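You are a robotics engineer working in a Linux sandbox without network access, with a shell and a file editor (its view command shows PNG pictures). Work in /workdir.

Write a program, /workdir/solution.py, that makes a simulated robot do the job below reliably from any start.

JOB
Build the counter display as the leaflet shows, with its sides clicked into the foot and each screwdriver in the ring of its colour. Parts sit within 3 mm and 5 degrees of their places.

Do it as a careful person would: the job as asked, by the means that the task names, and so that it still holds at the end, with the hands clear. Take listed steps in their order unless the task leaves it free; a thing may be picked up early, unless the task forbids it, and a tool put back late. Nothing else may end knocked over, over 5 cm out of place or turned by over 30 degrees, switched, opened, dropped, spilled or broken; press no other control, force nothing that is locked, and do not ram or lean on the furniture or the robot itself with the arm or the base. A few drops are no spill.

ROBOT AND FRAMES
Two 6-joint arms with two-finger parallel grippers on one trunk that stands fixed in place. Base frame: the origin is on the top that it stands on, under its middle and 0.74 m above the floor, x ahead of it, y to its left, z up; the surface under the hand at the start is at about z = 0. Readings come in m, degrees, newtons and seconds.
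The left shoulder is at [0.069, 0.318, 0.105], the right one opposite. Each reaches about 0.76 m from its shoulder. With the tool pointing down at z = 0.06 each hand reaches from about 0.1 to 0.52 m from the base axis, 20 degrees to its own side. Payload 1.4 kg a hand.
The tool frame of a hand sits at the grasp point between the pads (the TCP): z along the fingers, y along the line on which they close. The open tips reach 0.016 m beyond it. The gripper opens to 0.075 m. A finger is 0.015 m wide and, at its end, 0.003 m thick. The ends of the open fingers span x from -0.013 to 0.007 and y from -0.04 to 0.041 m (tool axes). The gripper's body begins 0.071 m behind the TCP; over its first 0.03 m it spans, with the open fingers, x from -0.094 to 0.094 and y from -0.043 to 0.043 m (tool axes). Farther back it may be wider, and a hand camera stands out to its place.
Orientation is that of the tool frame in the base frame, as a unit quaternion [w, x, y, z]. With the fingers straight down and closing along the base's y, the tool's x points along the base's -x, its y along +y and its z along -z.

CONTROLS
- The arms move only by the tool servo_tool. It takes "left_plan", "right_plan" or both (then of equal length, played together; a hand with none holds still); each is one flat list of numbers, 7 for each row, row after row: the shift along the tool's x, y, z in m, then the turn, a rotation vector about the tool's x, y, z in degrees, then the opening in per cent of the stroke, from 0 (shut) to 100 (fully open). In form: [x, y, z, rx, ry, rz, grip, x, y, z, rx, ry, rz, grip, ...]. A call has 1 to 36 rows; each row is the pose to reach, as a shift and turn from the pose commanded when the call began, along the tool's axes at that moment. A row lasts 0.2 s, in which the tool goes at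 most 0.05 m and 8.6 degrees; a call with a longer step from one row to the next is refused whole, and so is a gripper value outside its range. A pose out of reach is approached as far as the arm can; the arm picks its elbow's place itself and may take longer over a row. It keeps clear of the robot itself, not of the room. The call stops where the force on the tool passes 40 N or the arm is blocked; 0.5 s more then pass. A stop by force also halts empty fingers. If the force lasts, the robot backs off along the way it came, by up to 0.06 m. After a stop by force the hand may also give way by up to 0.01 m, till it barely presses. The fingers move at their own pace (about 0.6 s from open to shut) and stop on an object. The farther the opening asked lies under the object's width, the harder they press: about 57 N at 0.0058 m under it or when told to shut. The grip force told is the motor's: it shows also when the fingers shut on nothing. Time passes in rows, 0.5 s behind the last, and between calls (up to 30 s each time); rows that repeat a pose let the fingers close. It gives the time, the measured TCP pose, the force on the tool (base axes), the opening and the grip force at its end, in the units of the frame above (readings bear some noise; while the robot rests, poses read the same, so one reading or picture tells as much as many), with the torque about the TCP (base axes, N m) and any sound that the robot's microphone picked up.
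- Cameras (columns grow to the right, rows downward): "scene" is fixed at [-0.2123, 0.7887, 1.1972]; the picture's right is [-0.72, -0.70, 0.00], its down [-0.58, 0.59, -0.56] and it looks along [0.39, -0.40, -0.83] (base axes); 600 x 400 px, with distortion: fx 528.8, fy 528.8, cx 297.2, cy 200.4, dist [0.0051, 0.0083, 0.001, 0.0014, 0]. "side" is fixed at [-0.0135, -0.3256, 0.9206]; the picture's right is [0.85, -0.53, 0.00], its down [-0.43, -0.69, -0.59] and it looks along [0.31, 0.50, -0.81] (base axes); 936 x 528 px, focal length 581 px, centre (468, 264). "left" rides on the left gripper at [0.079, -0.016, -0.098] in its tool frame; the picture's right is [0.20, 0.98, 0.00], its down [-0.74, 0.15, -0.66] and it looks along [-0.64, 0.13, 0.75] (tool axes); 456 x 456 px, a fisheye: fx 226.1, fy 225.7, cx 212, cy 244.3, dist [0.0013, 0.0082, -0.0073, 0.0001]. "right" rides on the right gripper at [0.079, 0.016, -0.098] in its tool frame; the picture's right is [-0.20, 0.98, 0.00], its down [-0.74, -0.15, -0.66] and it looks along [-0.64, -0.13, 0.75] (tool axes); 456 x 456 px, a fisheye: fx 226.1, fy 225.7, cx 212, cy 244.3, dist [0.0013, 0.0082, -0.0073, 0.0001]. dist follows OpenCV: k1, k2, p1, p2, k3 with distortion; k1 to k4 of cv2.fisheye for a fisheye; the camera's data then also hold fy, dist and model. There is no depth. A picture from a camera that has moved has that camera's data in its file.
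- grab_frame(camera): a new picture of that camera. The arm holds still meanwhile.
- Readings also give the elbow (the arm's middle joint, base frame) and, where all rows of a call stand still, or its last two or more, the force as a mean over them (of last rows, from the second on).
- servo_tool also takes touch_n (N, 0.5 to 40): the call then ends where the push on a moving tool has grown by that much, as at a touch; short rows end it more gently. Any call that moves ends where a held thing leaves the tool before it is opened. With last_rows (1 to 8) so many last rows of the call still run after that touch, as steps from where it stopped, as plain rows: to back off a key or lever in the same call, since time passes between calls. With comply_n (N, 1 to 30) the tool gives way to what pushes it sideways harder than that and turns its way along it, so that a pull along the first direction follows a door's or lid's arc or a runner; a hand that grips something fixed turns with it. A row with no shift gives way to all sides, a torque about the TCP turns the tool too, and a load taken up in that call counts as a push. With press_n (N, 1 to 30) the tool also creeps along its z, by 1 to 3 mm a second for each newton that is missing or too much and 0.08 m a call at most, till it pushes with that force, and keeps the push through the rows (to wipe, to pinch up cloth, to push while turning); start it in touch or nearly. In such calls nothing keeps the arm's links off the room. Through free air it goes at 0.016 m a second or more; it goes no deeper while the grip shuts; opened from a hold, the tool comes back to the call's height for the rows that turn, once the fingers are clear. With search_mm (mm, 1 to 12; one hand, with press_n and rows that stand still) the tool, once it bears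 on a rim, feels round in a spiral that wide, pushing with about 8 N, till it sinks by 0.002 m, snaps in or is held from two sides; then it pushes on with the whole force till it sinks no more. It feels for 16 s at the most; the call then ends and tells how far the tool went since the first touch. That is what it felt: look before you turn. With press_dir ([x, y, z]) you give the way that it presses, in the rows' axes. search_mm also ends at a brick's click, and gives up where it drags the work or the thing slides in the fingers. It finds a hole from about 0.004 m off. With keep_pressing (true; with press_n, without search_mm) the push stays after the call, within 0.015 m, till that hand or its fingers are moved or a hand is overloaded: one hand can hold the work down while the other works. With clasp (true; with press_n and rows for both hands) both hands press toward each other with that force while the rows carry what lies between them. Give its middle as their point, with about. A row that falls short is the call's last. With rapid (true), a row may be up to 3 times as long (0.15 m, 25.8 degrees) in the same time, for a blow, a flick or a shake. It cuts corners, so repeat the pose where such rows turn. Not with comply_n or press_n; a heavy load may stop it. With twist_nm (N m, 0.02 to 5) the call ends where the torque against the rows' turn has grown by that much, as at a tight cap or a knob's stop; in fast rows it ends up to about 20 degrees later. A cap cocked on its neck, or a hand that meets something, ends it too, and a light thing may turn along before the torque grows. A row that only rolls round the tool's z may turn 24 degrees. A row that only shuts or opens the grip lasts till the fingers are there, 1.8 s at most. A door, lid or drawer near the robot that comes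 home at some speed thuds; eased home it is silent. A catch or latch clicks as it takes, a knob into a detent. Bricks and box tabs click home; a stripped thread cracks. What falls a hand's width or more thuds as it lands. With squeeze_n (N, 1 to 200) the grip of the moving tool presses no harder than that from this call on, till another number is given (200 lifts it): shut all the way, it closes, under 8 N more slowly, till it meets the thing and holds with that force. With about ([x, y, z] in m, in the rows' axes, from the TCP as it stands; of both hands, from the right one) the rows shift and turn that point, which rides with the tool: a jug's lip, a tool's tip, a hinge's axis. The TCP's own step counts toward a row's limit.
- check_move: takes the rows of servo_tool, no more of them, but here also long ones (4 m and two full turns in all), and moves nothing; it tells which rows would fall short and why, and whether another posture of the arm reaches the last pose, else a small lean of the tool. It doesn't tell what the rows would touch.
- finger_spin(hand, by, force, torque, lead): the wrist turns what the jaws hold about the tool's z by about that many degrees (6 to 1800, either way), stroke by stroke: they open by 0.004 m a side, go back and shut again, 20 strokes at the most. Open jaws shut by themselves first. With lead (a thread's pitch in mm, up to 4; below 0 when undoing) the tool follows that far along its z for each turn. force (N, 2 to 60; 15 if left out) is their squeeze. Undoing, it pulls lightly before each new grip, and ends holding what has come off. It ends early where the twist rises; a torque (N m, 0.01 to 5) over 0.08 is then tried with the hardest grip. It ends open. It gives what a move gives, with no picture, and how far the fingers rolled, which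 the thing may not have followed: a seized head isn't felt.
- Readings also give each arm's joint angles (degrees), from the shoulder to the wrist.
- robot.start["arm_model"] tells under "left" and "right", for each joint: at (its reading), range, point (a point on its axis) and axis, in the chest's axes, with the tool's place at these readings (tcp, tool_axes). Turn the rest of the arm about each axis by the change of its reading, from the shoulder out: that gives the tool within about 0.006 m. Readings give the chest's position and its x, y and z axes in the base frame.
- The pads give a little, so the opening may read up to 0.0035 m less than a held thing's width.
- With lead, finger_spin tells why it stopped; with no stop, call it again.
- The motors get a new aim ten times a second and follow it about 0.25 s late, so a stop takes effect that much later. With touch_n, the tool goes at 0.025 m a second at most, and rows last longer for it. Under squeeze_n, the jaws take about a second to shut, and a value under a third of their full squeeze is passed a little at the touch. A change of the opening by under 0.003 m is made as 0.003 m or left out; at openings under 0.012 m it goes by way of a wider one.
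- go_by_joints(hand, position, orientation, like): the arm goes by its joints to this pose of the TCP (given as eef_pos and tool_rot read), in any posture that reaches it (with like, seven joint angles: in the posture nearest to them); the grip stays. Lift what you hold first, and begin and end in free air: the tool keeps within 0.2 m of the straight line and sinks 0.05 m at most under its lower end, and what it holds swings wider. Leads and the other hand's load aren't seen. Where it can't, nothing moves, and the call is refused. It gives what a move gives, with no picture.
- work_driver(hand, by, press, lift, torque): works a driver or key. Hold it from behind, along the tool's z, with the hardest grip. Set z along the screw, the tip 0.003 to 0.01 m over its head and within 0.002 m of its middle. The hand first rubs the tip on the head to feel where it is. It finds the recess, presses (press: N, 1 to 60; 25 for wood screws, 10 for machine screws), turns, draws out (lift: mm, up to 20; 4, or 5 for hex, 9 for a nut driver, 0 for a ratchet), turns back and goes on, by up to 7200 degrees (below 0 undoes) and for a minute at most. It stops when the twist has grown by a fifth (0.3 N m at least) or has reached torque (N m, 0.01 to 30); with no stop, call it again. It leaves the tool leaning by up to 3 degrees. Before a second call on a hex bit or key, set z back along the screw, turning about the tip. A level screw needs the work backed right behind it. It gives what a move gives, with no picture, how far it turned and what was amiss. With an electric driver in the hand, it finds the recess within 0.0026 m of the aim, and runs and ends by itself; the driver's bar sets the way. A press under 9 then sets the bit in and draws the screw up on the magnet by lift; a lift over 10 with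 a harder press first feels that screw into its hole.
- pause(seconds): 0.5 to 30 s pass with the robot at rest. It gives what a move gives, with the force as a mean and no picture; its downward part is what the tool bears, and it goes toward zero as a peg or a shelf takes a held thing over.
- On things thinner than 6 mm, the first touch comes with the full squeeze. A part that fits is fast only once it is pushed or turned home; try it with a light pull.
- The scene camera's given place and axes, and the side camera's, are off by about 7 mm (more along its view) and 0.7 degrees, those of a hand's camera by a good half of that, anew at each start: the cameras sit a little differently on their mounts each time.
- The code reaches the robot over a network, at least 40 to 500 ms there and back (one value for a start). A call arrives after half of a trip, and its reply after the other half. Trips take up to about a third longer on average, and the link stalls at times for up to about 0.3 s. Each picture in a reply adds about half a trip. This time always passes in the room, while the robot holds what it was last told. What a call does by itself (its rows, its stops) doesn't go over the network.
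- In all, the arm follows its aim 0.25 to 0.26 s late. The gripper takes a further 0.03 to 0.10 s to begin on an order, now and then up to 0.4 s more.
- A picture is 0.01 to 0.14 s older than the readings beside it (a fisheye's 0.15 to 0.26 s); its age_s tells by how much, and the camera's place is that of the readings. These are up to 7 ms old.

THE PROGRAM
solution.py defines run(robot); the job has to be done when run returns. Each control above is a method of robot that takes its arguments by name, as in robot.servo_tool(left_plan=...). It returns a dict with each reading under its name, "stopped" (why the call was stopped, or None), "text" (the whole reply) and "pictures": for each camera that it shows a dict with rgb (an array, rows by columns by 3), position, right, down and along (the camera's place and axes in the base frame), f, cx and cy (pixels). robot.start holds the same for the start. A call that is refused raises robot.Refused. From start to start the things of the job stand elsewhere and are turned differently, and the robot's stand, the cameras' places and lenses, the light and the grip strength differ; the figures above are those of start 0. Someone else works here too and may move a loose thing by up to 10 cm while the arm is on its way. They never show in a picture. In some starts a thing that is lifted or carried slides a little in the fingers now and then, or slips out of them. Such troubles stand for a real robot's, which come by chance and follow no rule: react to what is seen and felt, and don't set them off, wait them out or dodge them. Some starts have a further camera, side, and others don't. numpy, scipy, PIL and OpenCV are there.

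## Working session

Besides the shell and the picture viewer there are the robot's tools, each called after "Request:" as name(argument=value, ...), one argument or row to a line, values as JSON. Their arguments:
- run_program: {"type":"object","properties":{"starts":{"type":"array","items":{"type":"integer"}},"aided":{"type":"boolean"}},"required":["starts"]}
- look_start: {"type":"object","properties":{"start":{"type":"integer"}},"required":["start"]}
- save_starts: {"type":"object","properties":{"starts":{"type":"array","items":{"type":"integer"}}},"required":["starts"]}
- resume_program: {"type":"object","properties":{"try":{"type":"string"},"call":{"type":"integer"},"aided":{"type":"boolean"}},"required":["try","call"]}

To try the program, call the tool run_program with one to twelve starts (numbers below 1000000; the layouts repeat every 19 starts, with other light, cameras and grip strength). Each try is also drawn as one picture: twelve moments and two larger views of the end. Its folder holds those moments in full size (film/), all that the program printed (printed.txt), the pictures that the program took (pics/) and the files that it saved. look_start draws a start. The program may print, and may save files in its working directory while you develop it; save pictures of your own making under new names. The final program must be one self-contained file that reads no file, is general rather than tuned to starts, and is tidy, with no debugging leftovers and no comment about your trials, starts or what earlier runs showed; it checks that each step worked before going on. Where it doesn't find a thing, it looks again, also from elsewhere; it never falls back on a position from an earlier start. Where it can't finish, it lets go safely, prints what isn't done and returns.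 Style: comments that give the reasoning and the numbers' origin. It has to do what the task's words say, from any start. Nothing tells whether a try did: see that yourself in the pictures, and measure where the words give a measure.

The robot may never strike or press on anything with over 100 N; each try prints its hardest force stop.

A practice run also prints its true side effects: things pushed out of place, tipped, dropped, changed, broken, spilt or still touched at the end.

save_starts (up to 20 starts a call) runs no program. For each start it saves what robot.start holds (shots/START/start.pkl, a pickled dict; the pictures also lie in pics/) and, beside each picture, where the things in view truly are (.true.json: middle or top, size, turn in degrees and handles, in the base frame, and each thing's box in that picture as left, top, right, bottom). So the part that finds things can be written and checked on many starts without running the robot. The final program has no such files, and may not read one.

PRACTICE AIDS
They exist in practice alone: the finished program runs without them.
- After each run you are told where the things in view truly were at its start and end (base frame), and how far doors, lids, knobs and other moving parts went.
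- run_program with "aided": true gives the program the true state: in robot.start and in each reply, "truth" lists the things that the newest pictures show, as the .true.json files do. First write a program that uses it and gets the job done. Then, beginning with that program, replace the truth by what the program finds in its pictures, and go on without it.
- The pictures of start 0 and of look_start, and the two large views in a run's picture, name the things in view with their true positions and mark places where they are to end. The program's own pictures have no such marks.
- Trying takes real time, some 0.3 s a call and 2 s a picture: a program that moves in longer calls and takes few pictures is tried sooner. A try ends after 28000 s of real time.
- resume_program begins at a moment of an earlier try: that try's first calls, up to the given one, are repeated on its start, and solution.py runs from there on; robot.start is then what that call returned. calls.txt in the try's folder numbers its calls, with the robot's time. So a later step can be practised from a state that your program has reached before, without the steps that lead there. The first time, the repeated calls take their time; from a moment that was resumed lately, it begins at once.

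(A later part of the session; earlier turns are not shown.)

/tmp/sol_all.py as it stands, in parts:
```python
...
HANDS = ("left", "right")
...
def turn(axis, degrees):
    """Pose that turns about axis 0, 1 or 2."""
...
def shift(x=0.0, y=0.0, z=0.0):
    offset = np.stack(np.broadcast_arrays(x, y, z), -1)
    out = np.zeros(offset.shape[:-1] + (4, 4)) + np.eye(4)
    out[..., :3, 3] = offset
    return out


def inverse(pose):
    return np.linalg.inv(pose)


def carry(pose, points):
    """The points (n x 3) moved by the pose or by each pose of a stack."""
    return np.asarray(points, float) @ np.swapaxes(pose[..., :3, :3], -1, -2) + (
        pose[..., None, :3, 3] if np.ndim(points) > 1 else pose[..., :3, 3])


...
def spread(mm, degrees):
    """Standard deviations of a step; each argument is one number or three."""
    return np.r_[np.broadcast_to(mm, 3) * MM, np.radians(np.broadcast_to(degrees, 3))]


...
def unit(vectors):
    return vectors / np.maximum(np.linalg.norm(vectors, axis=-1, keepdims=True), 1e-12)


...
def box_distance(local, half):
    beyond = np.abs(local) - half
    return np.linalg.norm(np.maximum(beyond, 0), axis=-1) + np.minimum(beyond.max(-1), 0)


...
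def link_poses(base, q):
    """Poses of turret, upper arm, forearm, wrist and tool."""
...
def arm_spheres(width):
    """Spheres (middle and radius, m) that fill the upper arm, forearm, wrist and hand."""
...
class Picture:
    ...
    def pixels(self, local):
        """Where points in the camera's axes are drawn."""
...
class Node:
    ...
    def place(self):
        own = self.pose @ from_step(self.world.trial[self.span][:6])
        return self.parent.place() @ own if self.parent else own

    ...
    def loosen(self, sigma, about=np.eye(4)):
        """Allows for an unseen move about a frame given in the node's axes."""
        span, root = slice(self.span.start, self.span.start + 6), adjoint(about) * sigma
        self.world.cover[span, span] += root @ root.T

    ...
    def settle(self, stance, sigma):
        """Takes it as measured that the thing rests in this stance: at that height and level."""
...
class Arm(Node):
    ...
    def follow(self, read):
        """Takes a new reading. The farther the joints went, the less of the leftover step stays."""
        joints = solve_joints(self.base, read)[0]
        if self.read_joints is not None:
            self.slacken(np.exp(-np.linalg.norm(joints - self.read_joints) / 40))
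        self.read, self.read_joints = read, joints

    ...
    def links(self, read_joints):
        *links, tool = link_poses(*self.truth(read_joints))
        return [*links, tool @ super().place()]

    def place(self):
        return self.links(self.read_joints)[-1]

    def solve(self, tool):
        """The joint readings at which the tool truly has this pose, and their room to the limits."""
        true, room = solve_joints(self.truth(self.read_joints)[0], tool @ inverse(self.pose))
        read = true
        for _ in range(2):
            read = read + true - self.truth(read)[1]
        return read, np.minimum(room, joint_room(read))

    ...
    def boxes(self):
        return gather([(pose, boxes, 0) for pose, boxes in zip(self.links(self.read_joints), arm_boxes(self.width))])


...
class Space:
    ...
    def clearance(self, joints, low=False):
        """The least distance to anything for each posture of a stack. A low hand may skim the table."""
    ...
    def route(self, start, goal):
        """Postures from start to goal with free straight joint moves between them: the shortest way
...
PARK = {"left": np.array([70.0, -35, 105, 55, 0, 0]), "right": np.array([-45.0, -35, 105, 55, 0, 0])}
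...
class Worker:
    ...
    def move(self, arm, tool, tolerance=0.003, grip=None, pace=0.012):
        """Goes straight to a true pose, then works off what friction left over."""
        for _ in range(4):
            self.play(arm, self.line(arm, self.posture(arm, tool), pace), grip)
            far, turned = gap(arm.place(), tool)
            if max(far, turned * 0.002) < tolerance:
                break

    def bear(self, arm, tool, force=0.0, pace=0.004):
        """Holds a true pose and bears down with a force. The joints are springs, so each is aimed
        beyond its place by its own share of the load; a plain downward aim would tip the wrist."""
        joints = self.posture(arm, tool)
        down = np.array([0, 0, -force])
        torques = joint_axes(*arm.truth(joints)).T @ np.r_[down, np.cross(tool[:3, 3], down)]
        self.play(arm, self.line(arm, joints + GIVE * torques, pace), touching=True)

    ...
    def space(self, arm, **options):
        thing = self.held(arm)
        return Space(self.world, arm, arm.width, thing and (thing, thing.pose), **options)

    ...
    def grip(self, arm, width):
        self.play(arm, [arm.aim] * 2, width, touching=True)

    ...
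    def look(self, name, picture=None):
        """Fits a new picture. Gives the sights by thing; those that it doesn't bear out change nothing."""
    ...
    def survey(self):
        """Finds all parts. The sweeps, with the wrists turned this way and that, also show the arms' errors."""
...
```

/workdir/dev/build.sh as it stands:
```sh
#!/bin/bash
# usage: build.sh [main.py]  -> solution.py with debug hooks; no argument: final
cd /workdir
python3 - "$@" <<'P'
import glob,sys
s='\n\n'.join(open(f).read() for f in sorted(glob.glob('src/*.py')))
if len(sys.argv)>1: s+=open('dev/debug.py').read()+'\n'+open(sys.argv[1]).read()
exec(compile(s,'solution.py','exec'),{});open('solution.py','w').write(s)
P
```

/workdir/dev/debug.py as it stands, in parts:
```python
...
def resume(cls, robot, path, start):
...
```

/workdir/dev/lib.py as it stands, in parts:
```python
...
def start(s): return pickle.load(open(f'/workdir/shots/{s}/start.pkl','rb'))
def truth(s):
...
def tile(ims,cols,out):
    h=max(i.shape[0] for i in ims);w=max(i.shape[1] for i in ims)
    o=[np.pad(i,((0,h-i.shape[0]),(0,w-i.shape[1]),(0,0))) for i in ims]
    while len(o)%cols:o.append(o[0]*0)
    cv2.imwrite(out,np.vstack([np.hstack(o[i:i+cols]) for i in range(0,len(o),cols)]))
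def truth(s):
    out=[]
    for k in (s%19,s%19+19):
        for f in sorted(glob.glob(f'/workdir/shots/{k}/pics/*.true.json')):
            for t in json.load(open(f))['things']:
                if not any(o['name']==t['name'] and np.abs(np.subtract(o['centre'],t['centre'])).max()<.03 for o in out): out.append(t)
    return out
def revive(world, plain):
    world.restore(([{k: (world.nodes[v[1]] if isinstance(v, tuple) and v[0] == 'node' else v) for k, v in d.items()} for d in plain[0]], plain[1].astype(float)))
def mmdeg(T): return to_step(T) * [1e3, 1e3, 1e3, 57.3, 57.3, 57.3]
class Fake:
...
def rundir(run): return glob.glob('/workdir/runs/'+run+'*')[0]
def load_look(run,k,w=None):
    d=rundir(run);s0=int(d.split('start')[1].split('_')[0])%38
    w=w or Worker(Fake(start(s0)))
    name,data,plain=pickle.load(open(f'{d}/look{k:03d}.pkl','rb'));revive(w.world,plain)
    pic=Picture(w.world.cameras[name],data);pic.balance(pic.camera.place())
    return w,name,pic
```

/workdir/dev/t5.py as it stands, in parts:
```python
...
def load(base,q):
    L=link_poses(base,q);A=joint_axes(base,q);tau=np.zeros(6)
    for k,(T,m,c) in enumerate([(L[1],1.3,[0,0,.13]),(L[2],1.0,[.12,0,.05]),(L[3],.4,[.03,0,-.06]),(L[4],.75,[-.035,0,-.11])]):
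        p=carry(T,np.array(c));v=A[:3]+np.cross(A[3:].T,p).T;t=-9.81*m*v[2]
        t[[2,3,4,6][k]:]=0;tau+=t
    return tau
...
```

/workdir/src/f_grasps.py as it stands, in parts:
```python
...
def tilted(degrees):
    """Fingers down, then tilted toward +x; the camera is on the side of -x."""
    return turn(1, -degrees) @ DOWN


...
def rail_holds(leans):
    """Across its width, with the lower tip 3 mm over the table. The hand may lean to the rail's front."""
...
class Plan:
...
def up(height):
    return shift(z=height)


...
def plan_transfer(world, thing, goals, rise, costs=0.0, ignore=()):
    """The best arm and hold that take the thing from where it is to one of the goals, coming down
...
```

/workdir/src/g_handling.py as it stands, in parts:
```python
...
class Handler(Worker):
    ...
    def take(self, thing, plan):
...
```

View /workdir/v/a.png

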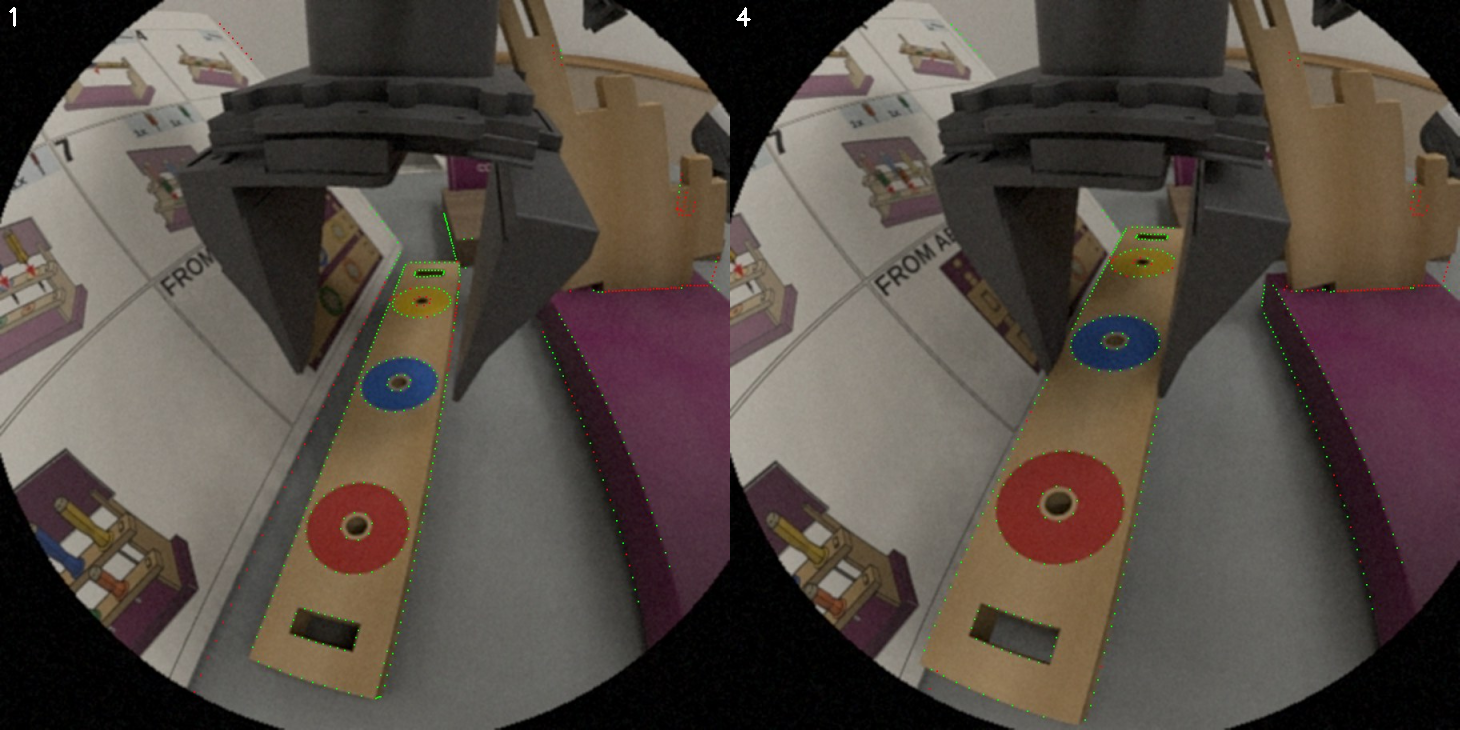

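View /workdir/runs/015_start0/film.png

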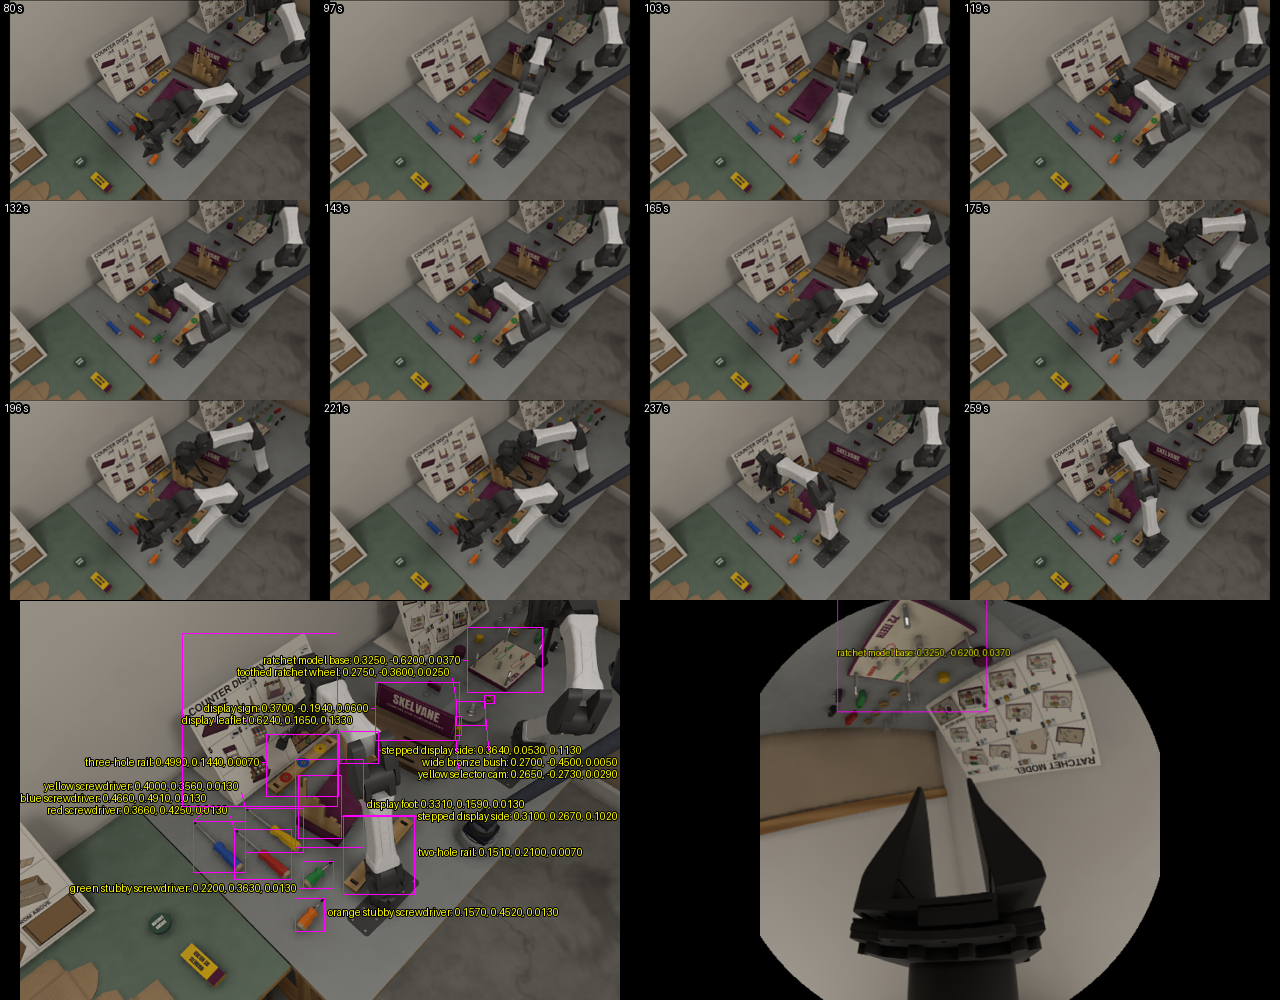

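```bash
cd /workdir; cat > dev/t11.py <<'E'
from lib import *
w=Handler(Fake(start(0)));plain,_=pickle.load(open('/workdir/runs/014_start0/sec_done.ck','rb'));revive(w.world,plain)
T=w.things;foot=T['foot']
plan=plan_transfer(w.world,T['three-hole rail'],(foot.place()@shift(.012,0,.122))[None],.022)
def show(arm,goal):
    sp=w.space(arm);way=sp.route(arm.read_joints,goal);print(way)
    for a,b in zip(way,way[1:]):
        q=np.linspace(a,b,14);print((sp.clearance(q)*1e3).round(0))
        print((arm.links(q)[-1][:,:3,3]*1e3).round().T)
    arm.follow(link_poses(arm.base,goal)[-1])
r,l=w.arms['right'],w.arms['left']
print(r.width,mmdeg(inverse(r.read)@r.aim))
show(r,PARK['right'])
l.width=.058
show(l,l.solve(T['three-hole rail'].place()@plan.hold@shift(z=-.025))[0])
E
cd dev; python3 t11.py; ls ../runs/015_start0 ../runs/015_start0/pics | head -30
```

```text
0.0304 [ 0.09 -0.08  0.32  0.16 -0.01  0.08]
[[ 56.19  23.89  70.34  62.77  21.81  43.96]
 [ 54.15  13.01  76.4   60.77  18.31  51.23]
 [ 32.11  -1.29  80.15  59.24  16.05  30.41]
 [  7.76 -10.17  86.92  63.29   9.58  17.07]
 [ -6.72 -19.92  88.76  60.26   9.71  20.14]
 [-14.78 -28.21  95.47  55.78  10.4   16.18]
 [-28.87 -33.99 101.97  55.29   4.31   4.74]
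 [-45.   -35.   105.    55.     0.     0.  ]]
[18. 19. 21. 23. 26. 29. 30. 30. 30. 30. 30. 30. 30. 30.]
[[328. 328. 327. 326. 325. 325. 324. 323. 322. 321. 320. 319. 318. 317.]
 [ 46.  45.  44.  43.  41.  40.  39.  37.  36.  35.  33.  32.  30.  29.]
 [152. 156. 159. 163. 167. 170. 174. 177. 181. 184. 188. 191. 195. 198.]]
[30. 30. 30. 30. 30. 30. 30. 30. 30. 30. 30. 30. 30. 30.]
[[ 317.  325.  333.  340.  347.  353.  359.  364.  369.  373.  377.  381.  384.  387.]
 [  29.   18.    8.   -3.  -14.  -26.  -37.  -49.  -61.  -73.  -85.  -97. -109. -121.]
 [ 198.  204.  210.  216.  222.  228.  233.  239.  244.  250.  255.  261.  266.  271.]]
[30. 30. 30. 30. 30. 30. 30. 30. 30. 30. 30. 30. 30. 30.]
[[ 387.  388.  389.  390.  390.  390.  390.  389.  388.  386.  384.  382.  379.  376.]
 [-121. -134. -146. -158. -170. -182. -194. -206. -217. -228. -239. -250. -261. -271.]
 [ 271.  271.  271.  271.  271.  271.  271.  271.  271.  271.  271.  270.  270.  270.]]
[30. 30. 30. 30. 30. 30. 30. 30. 30. 30. 30. 30. 30. 30.]
[[ 376.  375.  374.  372.  371.  369.  367.  365.  363.  361.  358.  356.  353.  350.]
 [-271. -278. -284. -290. -296. -302. -308. -314. -320. -325. -331. -337. -342. -348.]
 [ 270.  273.  277.  281.  284.  288.  291.  295.  298.  302.  305.  309.  312.  316.]]
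[30. 30. 30. 30. 30. 30. 30. 30. 30. 30. 30. 30. 30. 30.]
[[ 350.  348.  346.  343.  341.  339.  336.  334.  331.  329.  326.  324.  321.  319.]
 [-348. -351. -354. -357. -361. -364. -367. -370. -373. -376. -379. -382. -385. -387.]
 [ 316.  317.  317.  318.  319.  319.  320.  320.  321.  322.  322.  323.  323.  324.]]
[30. 30. 30. 30. 30. 30. 30. 30. 30. 30. 30. 30. 30. 30.]
[[ 319.  315.  312.  309.  306.  302.  299.  296.  292.  289.  285.  282.  278.  275.]
 [-387. -391. -395. -399. -402. -406. -409. -412. -415. -418. -422. -424. -427. -430.]
 [ 324.  322.  321.  320.  318.  317.  316.  314.  313.  311.  310.  309.  307.  306.]]
[30. 30. 30. 30. 30. 30. 30. 30. 30. 30. 30. 30. 30. 30.]
[[ 275.  272.  269.  267.  264.  261.  258.  254.  251.  248.  245.  241.  238.  234.]
 [-430. -434. -438. -442. -446. -449. -453. -457. -460. -464. -467. -471. -474. -477.]
 [ 306.  304.  303.  302.  301.  300.  299.  297.  296.  295.  294.  293.  291.  290.]]
[[ 70.6  -35.02 104.33  55.57   0.27   0.39]
 [-21.56  34.26  77.45  56.91   6.07  65.29]]
[30. 30. 30. 30. 30. 30. 30. 30. 30. 30. 30. 30. 30. 12.]
[[133. 168. 205. 245. 285. 325. 363. 399. 430. 456. 475. 486. 489. 483.]
 [534. 540. 541. 536. 525. 506. 481. 449. 411. 366. 317. 264. 209. 153.]
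 [298. 289. 279. 267. 253. 238. 220. 201. 180. 157. 132. 105.  77.  48.]]
../runs/015_start0:
calls.txt
film
film.png
look001.jpg
look001.pkl
look002.jpg
look002.pkl
look003.jpg
look003.pkl
look004.jpg
look004.pkl
pics
printed.txt
solution.py

../runs/015_start0/pics:
129_right.json
129_right.png
136_left.json
136_left.png
138_left.json
138_left.png
140_left.json
140_left.png
147_left.json
147_left.png
```

```bash
cd /workdir; python3 - <<'E'
import cv2,numpy as np
d='runs/015_start0/'
a=[cv2.imread(d+'film/'+f) for f in ('09_221s.png','10_237s.png','11_259s.png')]
print(a[0].shape)
c=[cv2.resize(i[40:240,200:420],None,fx=2.2,fy=2.2,interpolation=cv2.INTER_CUBIC) for i in a]
r=cv2.imread(d+'pics/129_right.png')[::-1,::-1]
im=np.hstack(c+[cv2.resize(r,(440,440))])
cv2.imwrite('v/a.png',(255*(im/255.)**.7).astype('uint8'))
E
```

```text
(400, 640, 3)
```

View /workdir/v/a.png

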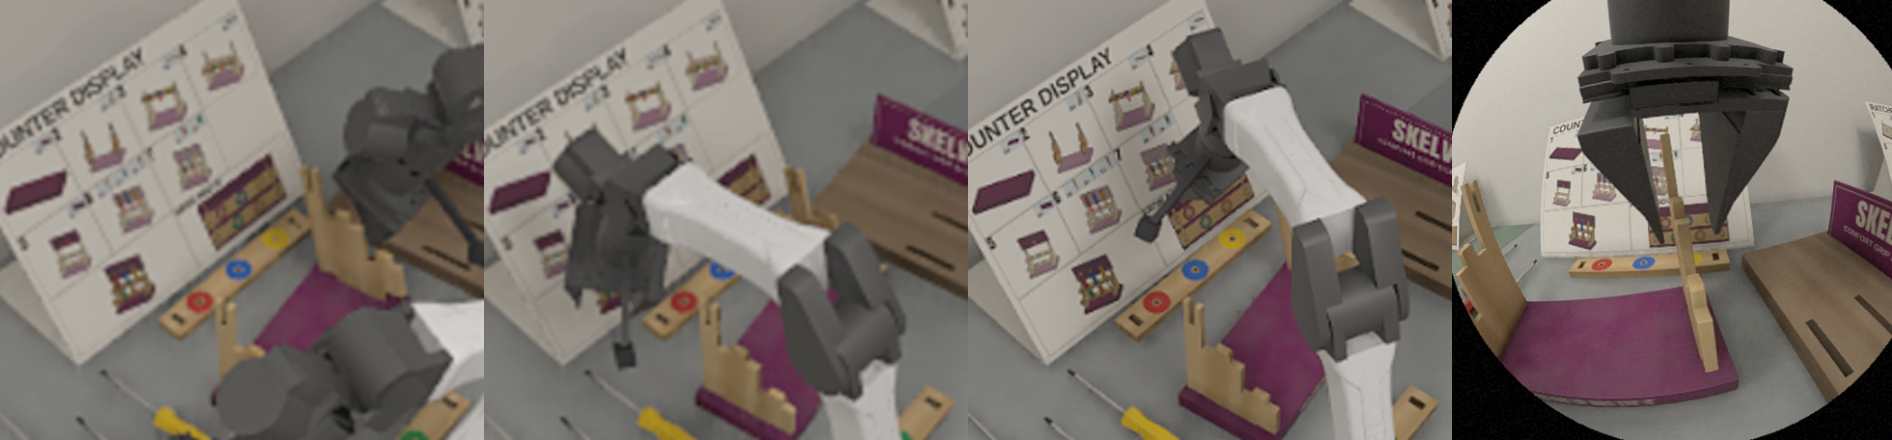

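```bash
cd /workdir; cat >> dev/t11.py <<'E'
sp=w.space(l); sd=T['second side']
q0=np.array([70.6,-35.02,104.33,55.57,.27,.39]);q1=l.read_joints
for f in (.8,.85,.9,.93,.96,1):
    links=l.links(q0+(q1-q0)*f);out=[]
    for k,(pose,sph) in enumerate(zip(links[1:],sp.spheres)):
        p=carry(inverse(sd.place())@pose,sph[:,:3]);d=(box_distance(p[:,None]-sd.shape.boxes[:,0],sd.shape.boxes[:,1]).min(1)-sph[:,3])
        j=d.argmin();out.append(f'{k}:{d[j]*1e3:.0f} {(sph[j]*1e3).round()} at {(p[j]*1e3).round()}')
    print(f,*out[1:])
w2,_,pic=load_look('015',1);print(w2.arms['left'].read_joints,q1)
im=cv2.resize((255*(pic.data['rgb']/255.)**.7).astype('uint8')[...,::-1],None,fx=2,fy=2,interpolation=cv2.INTER_CUBIC).copy()
a=w2.arms['left'];eye=a.camera.place()
for pose,sph in zip(a.links(a.read_joints)[3:],arm_spheres(a.width)[2:]):
    for s in sph:
        c=carry(inverse(eye)@pose,s[:3]);n=unit(c);u=unit(np.cross(n,[0,1,.1]));v=np.cross(n,u);t=np.linspace(0,6.3,40)[:,None]
        if c[2]>0.0 and s[3]>.012: cv2.polylines(im,[(pic.pixels(c+s[3]*(u*np.cos(t)+v*np.sin(t)))*2).astype(np.int32)],True,(0,255,0))
cv2.imwrite('../v/a.png',im[::-1,::-1])
E
cd dev; python3 t11.py | tail -7
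```

```text
0.8 1:230 [245.   0.  60.  34.] at [111. 209. 329.] 2:198 [  0.   0. -74.  32.] at [137. 202. 260.] 3:140 [-78. -40. -77.  17.] at [140. 141. 177.]
0.85 1:196 [245.   0.  60.  34.] at [116. 176. 314.] 2:163 [  0.   0. -74.  32.] at [139. 168. 244.] 3:109 [-78. -40. -77.  17.] at [132. 109. 159.]
0.9 1:161 [245.   0.  60.  34.] at [118. 142. 297.] 2:127 [  0.   0. -74.  32.] at [137. 133. 226.] 3:76 [-78. -40. -77.  17.] at [120.  78. 140.]
0.93 1:140 [245.   0.  60.  34.] at [117. 121. 287.] 2:105 [  0.   0. -74.  32.] at [134. 112. 216.] 3:57 [-78. -40. -77.  17.] at [111.  60. 129.]
0.96 1:118 [245.   0.  60.  34.] at [114. 100. 276.] 2:83 [  0.   0. -74.  32.] at [130.  91. 205.] 3:38 [-78. -40. -77.  17.] at [101.  42. 118.]
1 1:89 [245.   0.  60.  34.] at [109.  72. 262.] 2:54 [  0.   0. -74.  32.] at [122.  64. 189.] 3:12 [-78. -40. -77.  17.] at [ 87.  20. 102.]
[-21.22  33.8   77.31  56.84   5.85  65.03] [-21.56  34.26  77.45  56.91   6.07  65.29]
```

View /workdir/v/a.png

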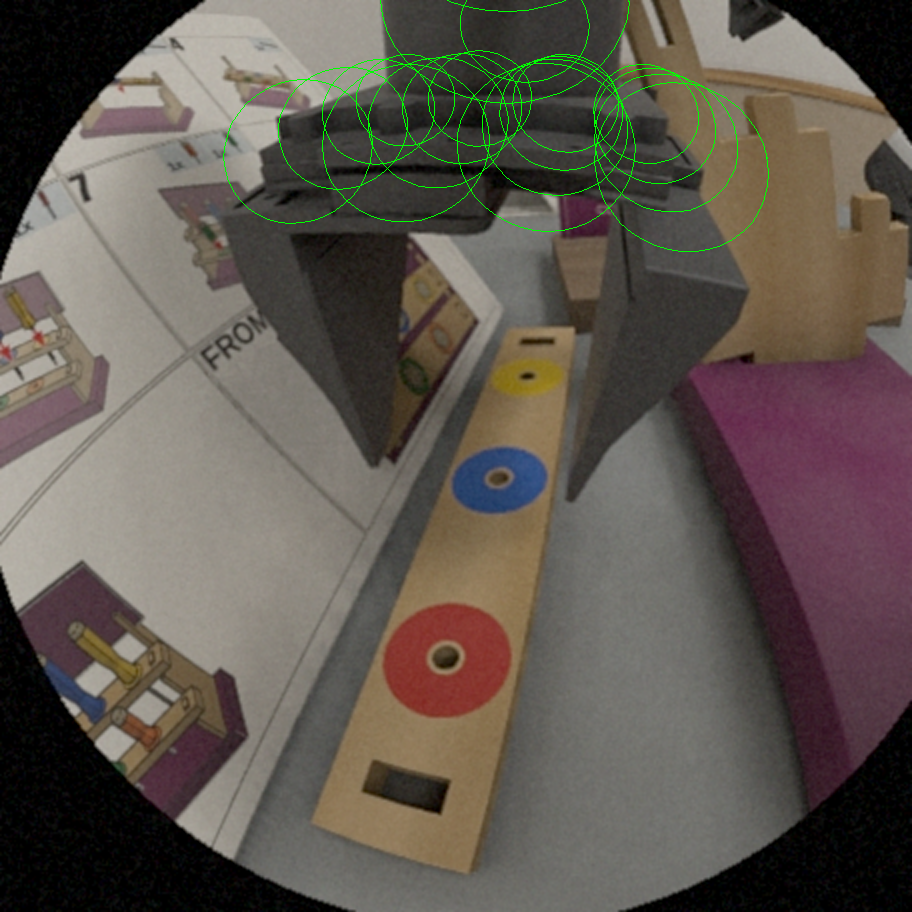

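```bash
cd /workdir; python3 - <<'E'
import cv2,numpy as np
d='runs/015_start0/'
a=[cv2.imread(d+'film/'+f) for f in ('09_221s.png','10_237s.png','11_259s.png')]
c=[cv2.resize(i[100:200,315:405],None,fx=5,fy=5,interpolation=cv2.INTER_CUBIC) for i in a]
im=np.hstack(c)
cv2.imwrite('v/a.png',(255*(im/255.)**.7).astype('uint8'))
E
```

```text
(no output)
```

View /workdir/v/a.png

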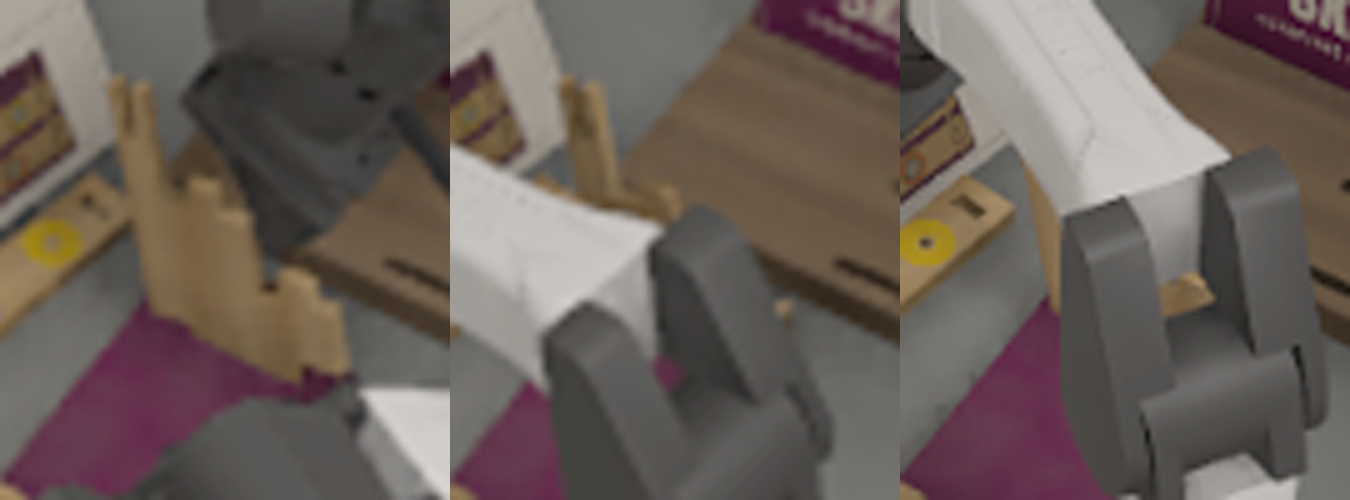

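```bash
cd /workdir; ls runs/014_start0/pics | tail -2; python3 - <<'E'
import cv2,numpy as np,glob
a=[cv2.imread(f)[::-1,::-1] for f in (sorted(glob.glob('runs/014_start0/pics/*.png'))[-1],'runs/015_start0/pics/129_right.png')]
im=np.hstack([cv2.resize(i[100:420,130:380],None,fx=2,fy=2,interpolation=cv2.INTER_CUBIC) for i in a])
cv2.imwrite('v/a.png',(255*(im/255.)**.7).astype('uint8'))
E
diff runs/014_start0/calls.txt runs/015_start0/calls.txt | head -20
```

```text
127_right.json
127_right.png
95,100c95,117
< 95 214.3 s servo_tool
< 96 217.3 s servo_tool
< 97 217.5 s grab_frame
< 98 219.2 s servo_tool
< 99 221.1 s servo_tool
< 100 221.2 s grab_frame
---
> 95 214.1 s servo_tool
> 96 217.1 s servo_tool
> 97 217.3 s grab_frame
> 98 219.0 s servo_tool
> 99 220.9 s servo_tool
> 100 221.1 s grab_frame
> 101 227.3 s servo_tool
> 102 230.1 s servo_tool
> 103 231.4 s servo_tool
> 104 237.4 s servo_tool
> 105 241.1 s servo_tool
> 106 241.3 s grab_frame
```

View /workdir/v/a.png

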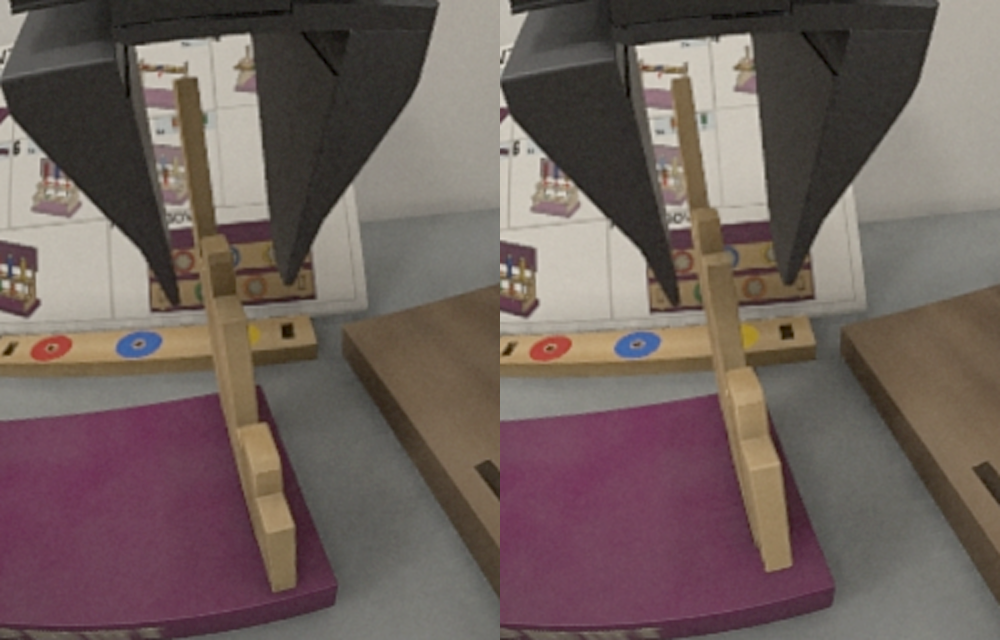

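```bash
cd /workdir
cat > dev/x4.py <<'E'
def run(robot):
    self=resume(Handler,robot,'/workdir/runs/010_start0/survey.ck',0)
    for a in self.arms.values(): a.aim=a.read
    T=self.things; thing=T['three-hole rail']; arm=self.arms['left']
    for lean,h in ((0,.019),(6,.0195),(9,.0205),(9,.022),(0,.024)):
        H=rail_holds([0]); hold=shift(0,.015,h)@turn(1,-lean)@turn(2,-90)@tilted(0)
        self.take(thing,Plan(1,arm,H,hold,0)); place=up(-.025)@arm.place()
        print('LEAN',lean,h,'width',arm.width,'hold',mmdeg(thing.pose@hold))
        for k in range(2):
            self.move(arm,up(.05)@place); self.move(arm,up(.02)@place); robot.pause(seconds=5)
            thing.loosen(spread(1,2)); self.look('left'); print('     width',arm.width,'hold',mmdeg(thing.pose@hold))
        self.bear(arm,up(-.002)@place); self.grip(arm,.058); thing.loosen(spread(1,4)); thing.settle(*thing.shape.stances[0])
        self.move(arm,up(.03)@place)
E
dev/build.sh dev/x4.py
```

```text
(no output)
```

Request:
resume_program(
  try="010_start0",
  call=29,
)

```text
start 0: the program crashed; ended at 300 s after 129 calls; force stops 0; side effects: cd high is still touched; picture: runs/016_start0/film.png
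truly, at the start (base frame, m): display foot middle [0.331, 0.159, 0.013], turned -79.0 degrees; display sign middle [0.37, -0.194, 0.06], turned 11.0 degrees; green stubby screwdriver middle [0.22, 0.363, 0.013], turned -1.0 degrees; orange stubby screwdriver middle [0.157, 0.452, 0.013], turned 7.0 degrees; two-hole rail middle [0.151, 0.21, 0.007], turned 96.0 degrees; red screwdriver middle [0.366, 0.425, 0.013], turned 92.0 degrees; blue screwdriver middle [0.466, 0.491, 0.013], turned 89.0 degrees; yellow screwdriver middle [0.4, 0.356, 0.013], turned 95.0 degrees; three-hole rail middle [0.489, 0.133, 0.007], turned -88.0 degrees; stepped display side middle [0.304, -0.064, 0.101], turned -79.0 degrees; stepped display side middle [0.318, -0.133, 0.101], turned -79.0 degrees; yellow bit holder carton middle [0.245, 0.71, 0.008], turned 5.0 degrees; clear model cover middle [0.425, -0.37, 0.012], turned -90.0 degrees; yellow selector cam middle [0.265, -0.273, 0.029], turned -20.0 degrees; toothed ratchet wheel middle [0.275, -0.36, 0.025], turned -90.0 degrees; slotted panel rest middle [0.357, -0.125, 0.013], turned -79.0 degrees
truly, at the end (base frame, m): display foot middle [0.331, 0.159, 0.013], turned -79.0 degrees; display sign middle [0.37, -0.194, 0.06], turned 11.0 degrees; green stubby screwdriver middle [0.22, 0.363, 0.013], turned -1.0 degrees; orange stubby screwdriver middle [0.157, 0.452, 0.013], turned 7.0 degrees; two-hole rail middle [0.151, 0.21, 0.007], turned 96.0 degrees; red screwdriver middle [0.366, 0.425, 0.013], turned 92.0 degrees; blue screwdriver middle [0.466, 0.491, 0.013], turned 89.0 degrees; yellow screwdriver middle [0.4, 0.356, 0.013], turned 95.0 degrees; three-hole rail middle [0.495, 0.138, 0.028], turned -89.0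 degrees; stepped display side middle [0.304, -0.064, 0.101], turned -79.0 degrees; stepped display side middle [0.318, -0.133, 0.101], turned -79.0 degrees; display leaflet middle [0.624, 0.165, 0.133], turned -90.0 degrees; wide bronze bush middle [0.27, -0.45, 0.005], turned -90.0 degrees; toothed ratchet wheel middle [0.275, -0.36, 0.025], turned -90.0 degrees; slotted panel rest middle [0.357, -0.125, 0.013], turned -79.0 degrees; ratchet model base middle [0.325, -0.62, 0.037], turned -90.0 degrees
ld [-0.94  1.49  2.37 -2.46 -0.28  0.14]
  look 17 left c70 t208 [ 0.2 -0.2 -0.7 -0.1  0.1  0. ] foot:0.91/114 rest:1.00/13 three:0.92/205
     width 0.0395 hold [-0.94  1.28  2.49 -3.51 -0.29  0.19]
  look 18 left c75 t220 [ 0.1 -0.1 -0.7 -0.1  0.1  0.1] foot:0.93/115 rest:0.97/14 three:0.94/205
     width 0.0395 hold [-0.94  1.31  2.52 -3.65 -0.29  0.13]
  look 19 left c83 t237 [-1.4  0.5 -0.5 -0.1 -0.   0. ] leaflet:0.32/36 foot:0.95/113 rest:0.96/17 three:0.95/264
  look 20 left c85 t239 [-0.1 -0.  -0.2  0.   0.   0. ] leaflet:0.32/34 foot:0.96/110 rest:1.00/17 three:0.96/282
  look 21 left c87 t242 [-0.4  0.4  0.1  0.   0.1  0.1] leaflet:0.24/30 foot:0.82/97 rest:1.00/11 three:0.93/245
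  look 22 left c95 t252 [-0.  -0.2 -0.8 -0.  -0.   0. ] foot:0.95/122 rest:0.94/15 three:0.89/202
LEAN 9 0.022 width 0.0395 hold [-1.8   1.42  0.91 -2.34  0.06  0.47]
  look 23 left c99 t258 [-0.  -0.1 -0.6 -0.1  0.1  0.1] foot:0.94/117 rest:1.00/15 three:0.93/203
     width 0.0395 hold [-1.84  1.43  1.1  -3.44  0.28  0.22]
  look 24 left c104 t270 [ 0.3 -0.1 -0.8 -0.1  0.1  0. ] foot:0.94/116 rest:1.00/15 three:0.95/202
     width 0.0395 hold [-1.86  1.31  1.11 -3.54  0.3   0.27]
  look 25 left c112 t287 [-0.6 -0.9 -0.1 -0.1  0.  -0.2] leaflet:0.36/34 foot:0.95/119 rest:0.97/28 first:0.76/10 three:0.97/263
  look 26 left c114 t290 [-0.   0.1 -0.4  0.   0.1 -0. ] leaflet:0.35/33 foot:0.87/116 rest:0.97/29 first:0.66/10 three:0.96/264
  look 27 left c116 t292 [ 0.4  0.4  0.2  0.2 -0.1 -0.1] leaflet:0.29/24 foot:0.84/104 rest:0.95/16 sign:1.00/6 three:0.96/236
  look 28 left c121 t299 [ 0.3 -0.2 -0.5 -0.   0.1 -0. ] leaflet:0.16/25 foot:0.89/128 rest:0.99/28 first:0.87/10 three:0.96/211
LEAN 0 0.024 width 0.0392 hold [-0.    0.06  0.07 -0.04  0.03 -0.02]
Traceback (most recent call last):
  File "solution.py", line 1557, in run
    self.move(arm,up(.05)@place); self.move(arm,up(.02)@place); robot.pause(seconds=5)
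    ~~~~~~~~~^^^^^^^^^^^^^^^^^^^
  File "solution.py", line 1198, in move
    self.play(arm, self.line(arm, self.posture(arm, tool), pace), grip)
                                  ~~~~~~~~~~~~^^^^^^^^^^^
  File "solution.py", line 1192, in posture
    raise Trouble(f"out of the {arm.name} arm's reach")
<run_path>.Trouble: out of the left arm's reach
```

```bash
cd /workdir; grep -v "look " runs/016_start0/printed.txt | head -20
```

```text
LEAN 0 0.019 width 0.0394 hold [ 0.24  0.25 -2.2  -0.   -0.01 -0.23]
     width 0.0394 hold [ 0.24  0.28 -2.16 -0.01  0.01 -0.24]
     width 0.0394 hold [ 0.23  0.24 -2.16 -0.02  0.   -0.21]
LEAN 6 0.0195 width 0.0397 hold [-2.34  1.11  0.06 -0.98  0.    0.48]
     width 0.0397 hold [-2.34  1.1   0.06 -1.55 -0.01  0.42]
     width 0.0397 hold [-2.38  1.01  0.16 -1.63  0.11  0.45]
LEAN 9 0.0205 width 0.0395 hold [-0.94  1.49  2.37 -2.46 -0.28  0.14]
     width 0.0395 hold [-0.94  1.28  2.49 -3.51 -0.29  0.19]
     width 0.0395 hold [-0.94  1.31  2.52 -3.65 -0.29  0.13]
LEAN 9 0.022 width 0.0395 hold [-1.8   1.42  0.91 -2.34  0.06  0.47]
     width 0.0395 hold [-1.84  1.43  1.1  -3.44  0.28  0.22]
     width 0.0395 hold [-1.86  1.31  1.11 -3.54  0.3   0.27]
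LEAN 0 0.024 width 0.0392 hold [-0.    0.06  0.07 -0.04  0.03 -0.02]
Traceback (most recent call last):
  File "solution.py", line 1557, in run
    self.move(arm,up(.05)@place); self.move(arm,up(.02)@place); robot.pause(seconds=5)
```

```bash
cd /workdir
cat > dev/t11.py <<'E'
from lib import *
ims=[]
d=rundir('009_start18')
for f in sorted(glob.glob(d+'/look*.pkl')):
    name,data,_=pickle.load(open(f,'rb'));k=int(f[-7:-4])
    im=(255*(data['rgb']/255.)**.7).astype('uint8')[...,::-1]
    if name in HANDS and k in (4,5,9,10,11): im=im[::-1,::-1].copy();cv2.putText(im,str(k),(5,25),0,.8,(255,255,255),2);ims.append(im)
im=start(2)['pictures']['scene']['rgb'][...,::-1];ims.append(cv2.resize((255*(im[20:260,120:360]/255.)**.7).astype('uint8'),(456,456),interpolation=cv2.INTER_CUBIC))
tile(ims,3,'../v/a.png')
for s in (2,18):
    for t in truth(s): print(s,t['name'],t['centre'],t['yaw'])
E
cd dev; python3 t11.py
```

```text
2 display foot [0.279, 0.293, 0.013] 5.0
2 display sign [0.341, 0.0, 0.06] 4.0
2 green stubby screwdriver [0.232, 0.556, 0.013] -17.0
2 orange stubby screwdriver [0.23, 0.689, 0.013] -7.0
2 two-hole rail [0.133, 0.521, 0.007] 80.0
2 red screwdriver [0.395, 0.625, 0.013] 86.0
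2 blue screwdriver [0.368, 0.684, 0.013] 91.0
2 yellow screwdriver [0.38, 0.56, 0.013] 91.0
2 three-hole rail [0.463, 0.376, 0.007] -92.0
2 stepped display side [0.292, 0.138, 0.101] -86.0
2 stepped display side [0.296, 0.068, 0.101] -86.0
2 clear model cover [0.425, -0.17, 0.012] -90.0
2 wide bronze bush [0.27, -0.25, 0.005] -90.0
2 ratchet model base [0.325, -0.42, 0.037] -90.0
2 toothed ratchet wheel [0.275, -0.16, 0.025] -90.0
2 display leaflet [0.609, 0.362, 0.133] -89.0
18 display foot [0.345, -0.036, 0.013] 91.0
18 display sign [0.356, -0.389, 0.06] -1.0
18 green stubby screwdriver [0.137, 0.144, 0.013] -17.0
18 orange stubby screwdriver [0.154, 0.285, 0.013] 22.0
18 two-hole rail [0.144, -0.062, 0.007] 72.0
18 red screwdriver [0.374, 0.214, 0.013] 97.0
18 blue screwdriver [0.411, 0.297, 0.013] 106.0
18 yellow screwdriver [0.366, 0.147, 0.013] 93.0
18 three-hole rail [0.476, -0.019, 0.007] -84.0
18 stepped display side [0.318, -0.248, 0.101] -91.0
18 stepped display side [0.317, -0.318, 0.101] -91.0
18 slotted panel rest [0.357, -0.319, 0.013] -91.0
18 yellow selector cam [0.265, -0.473, 0.029] -20.0
18 green grease tin [0.395, 0.52, 0.008] -90.0
18 yellow bit holder carton [0.245, 0.51, 0.008] 5.0
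18 clear model cover [0.425, -0.57, 0.012] -90.0
```

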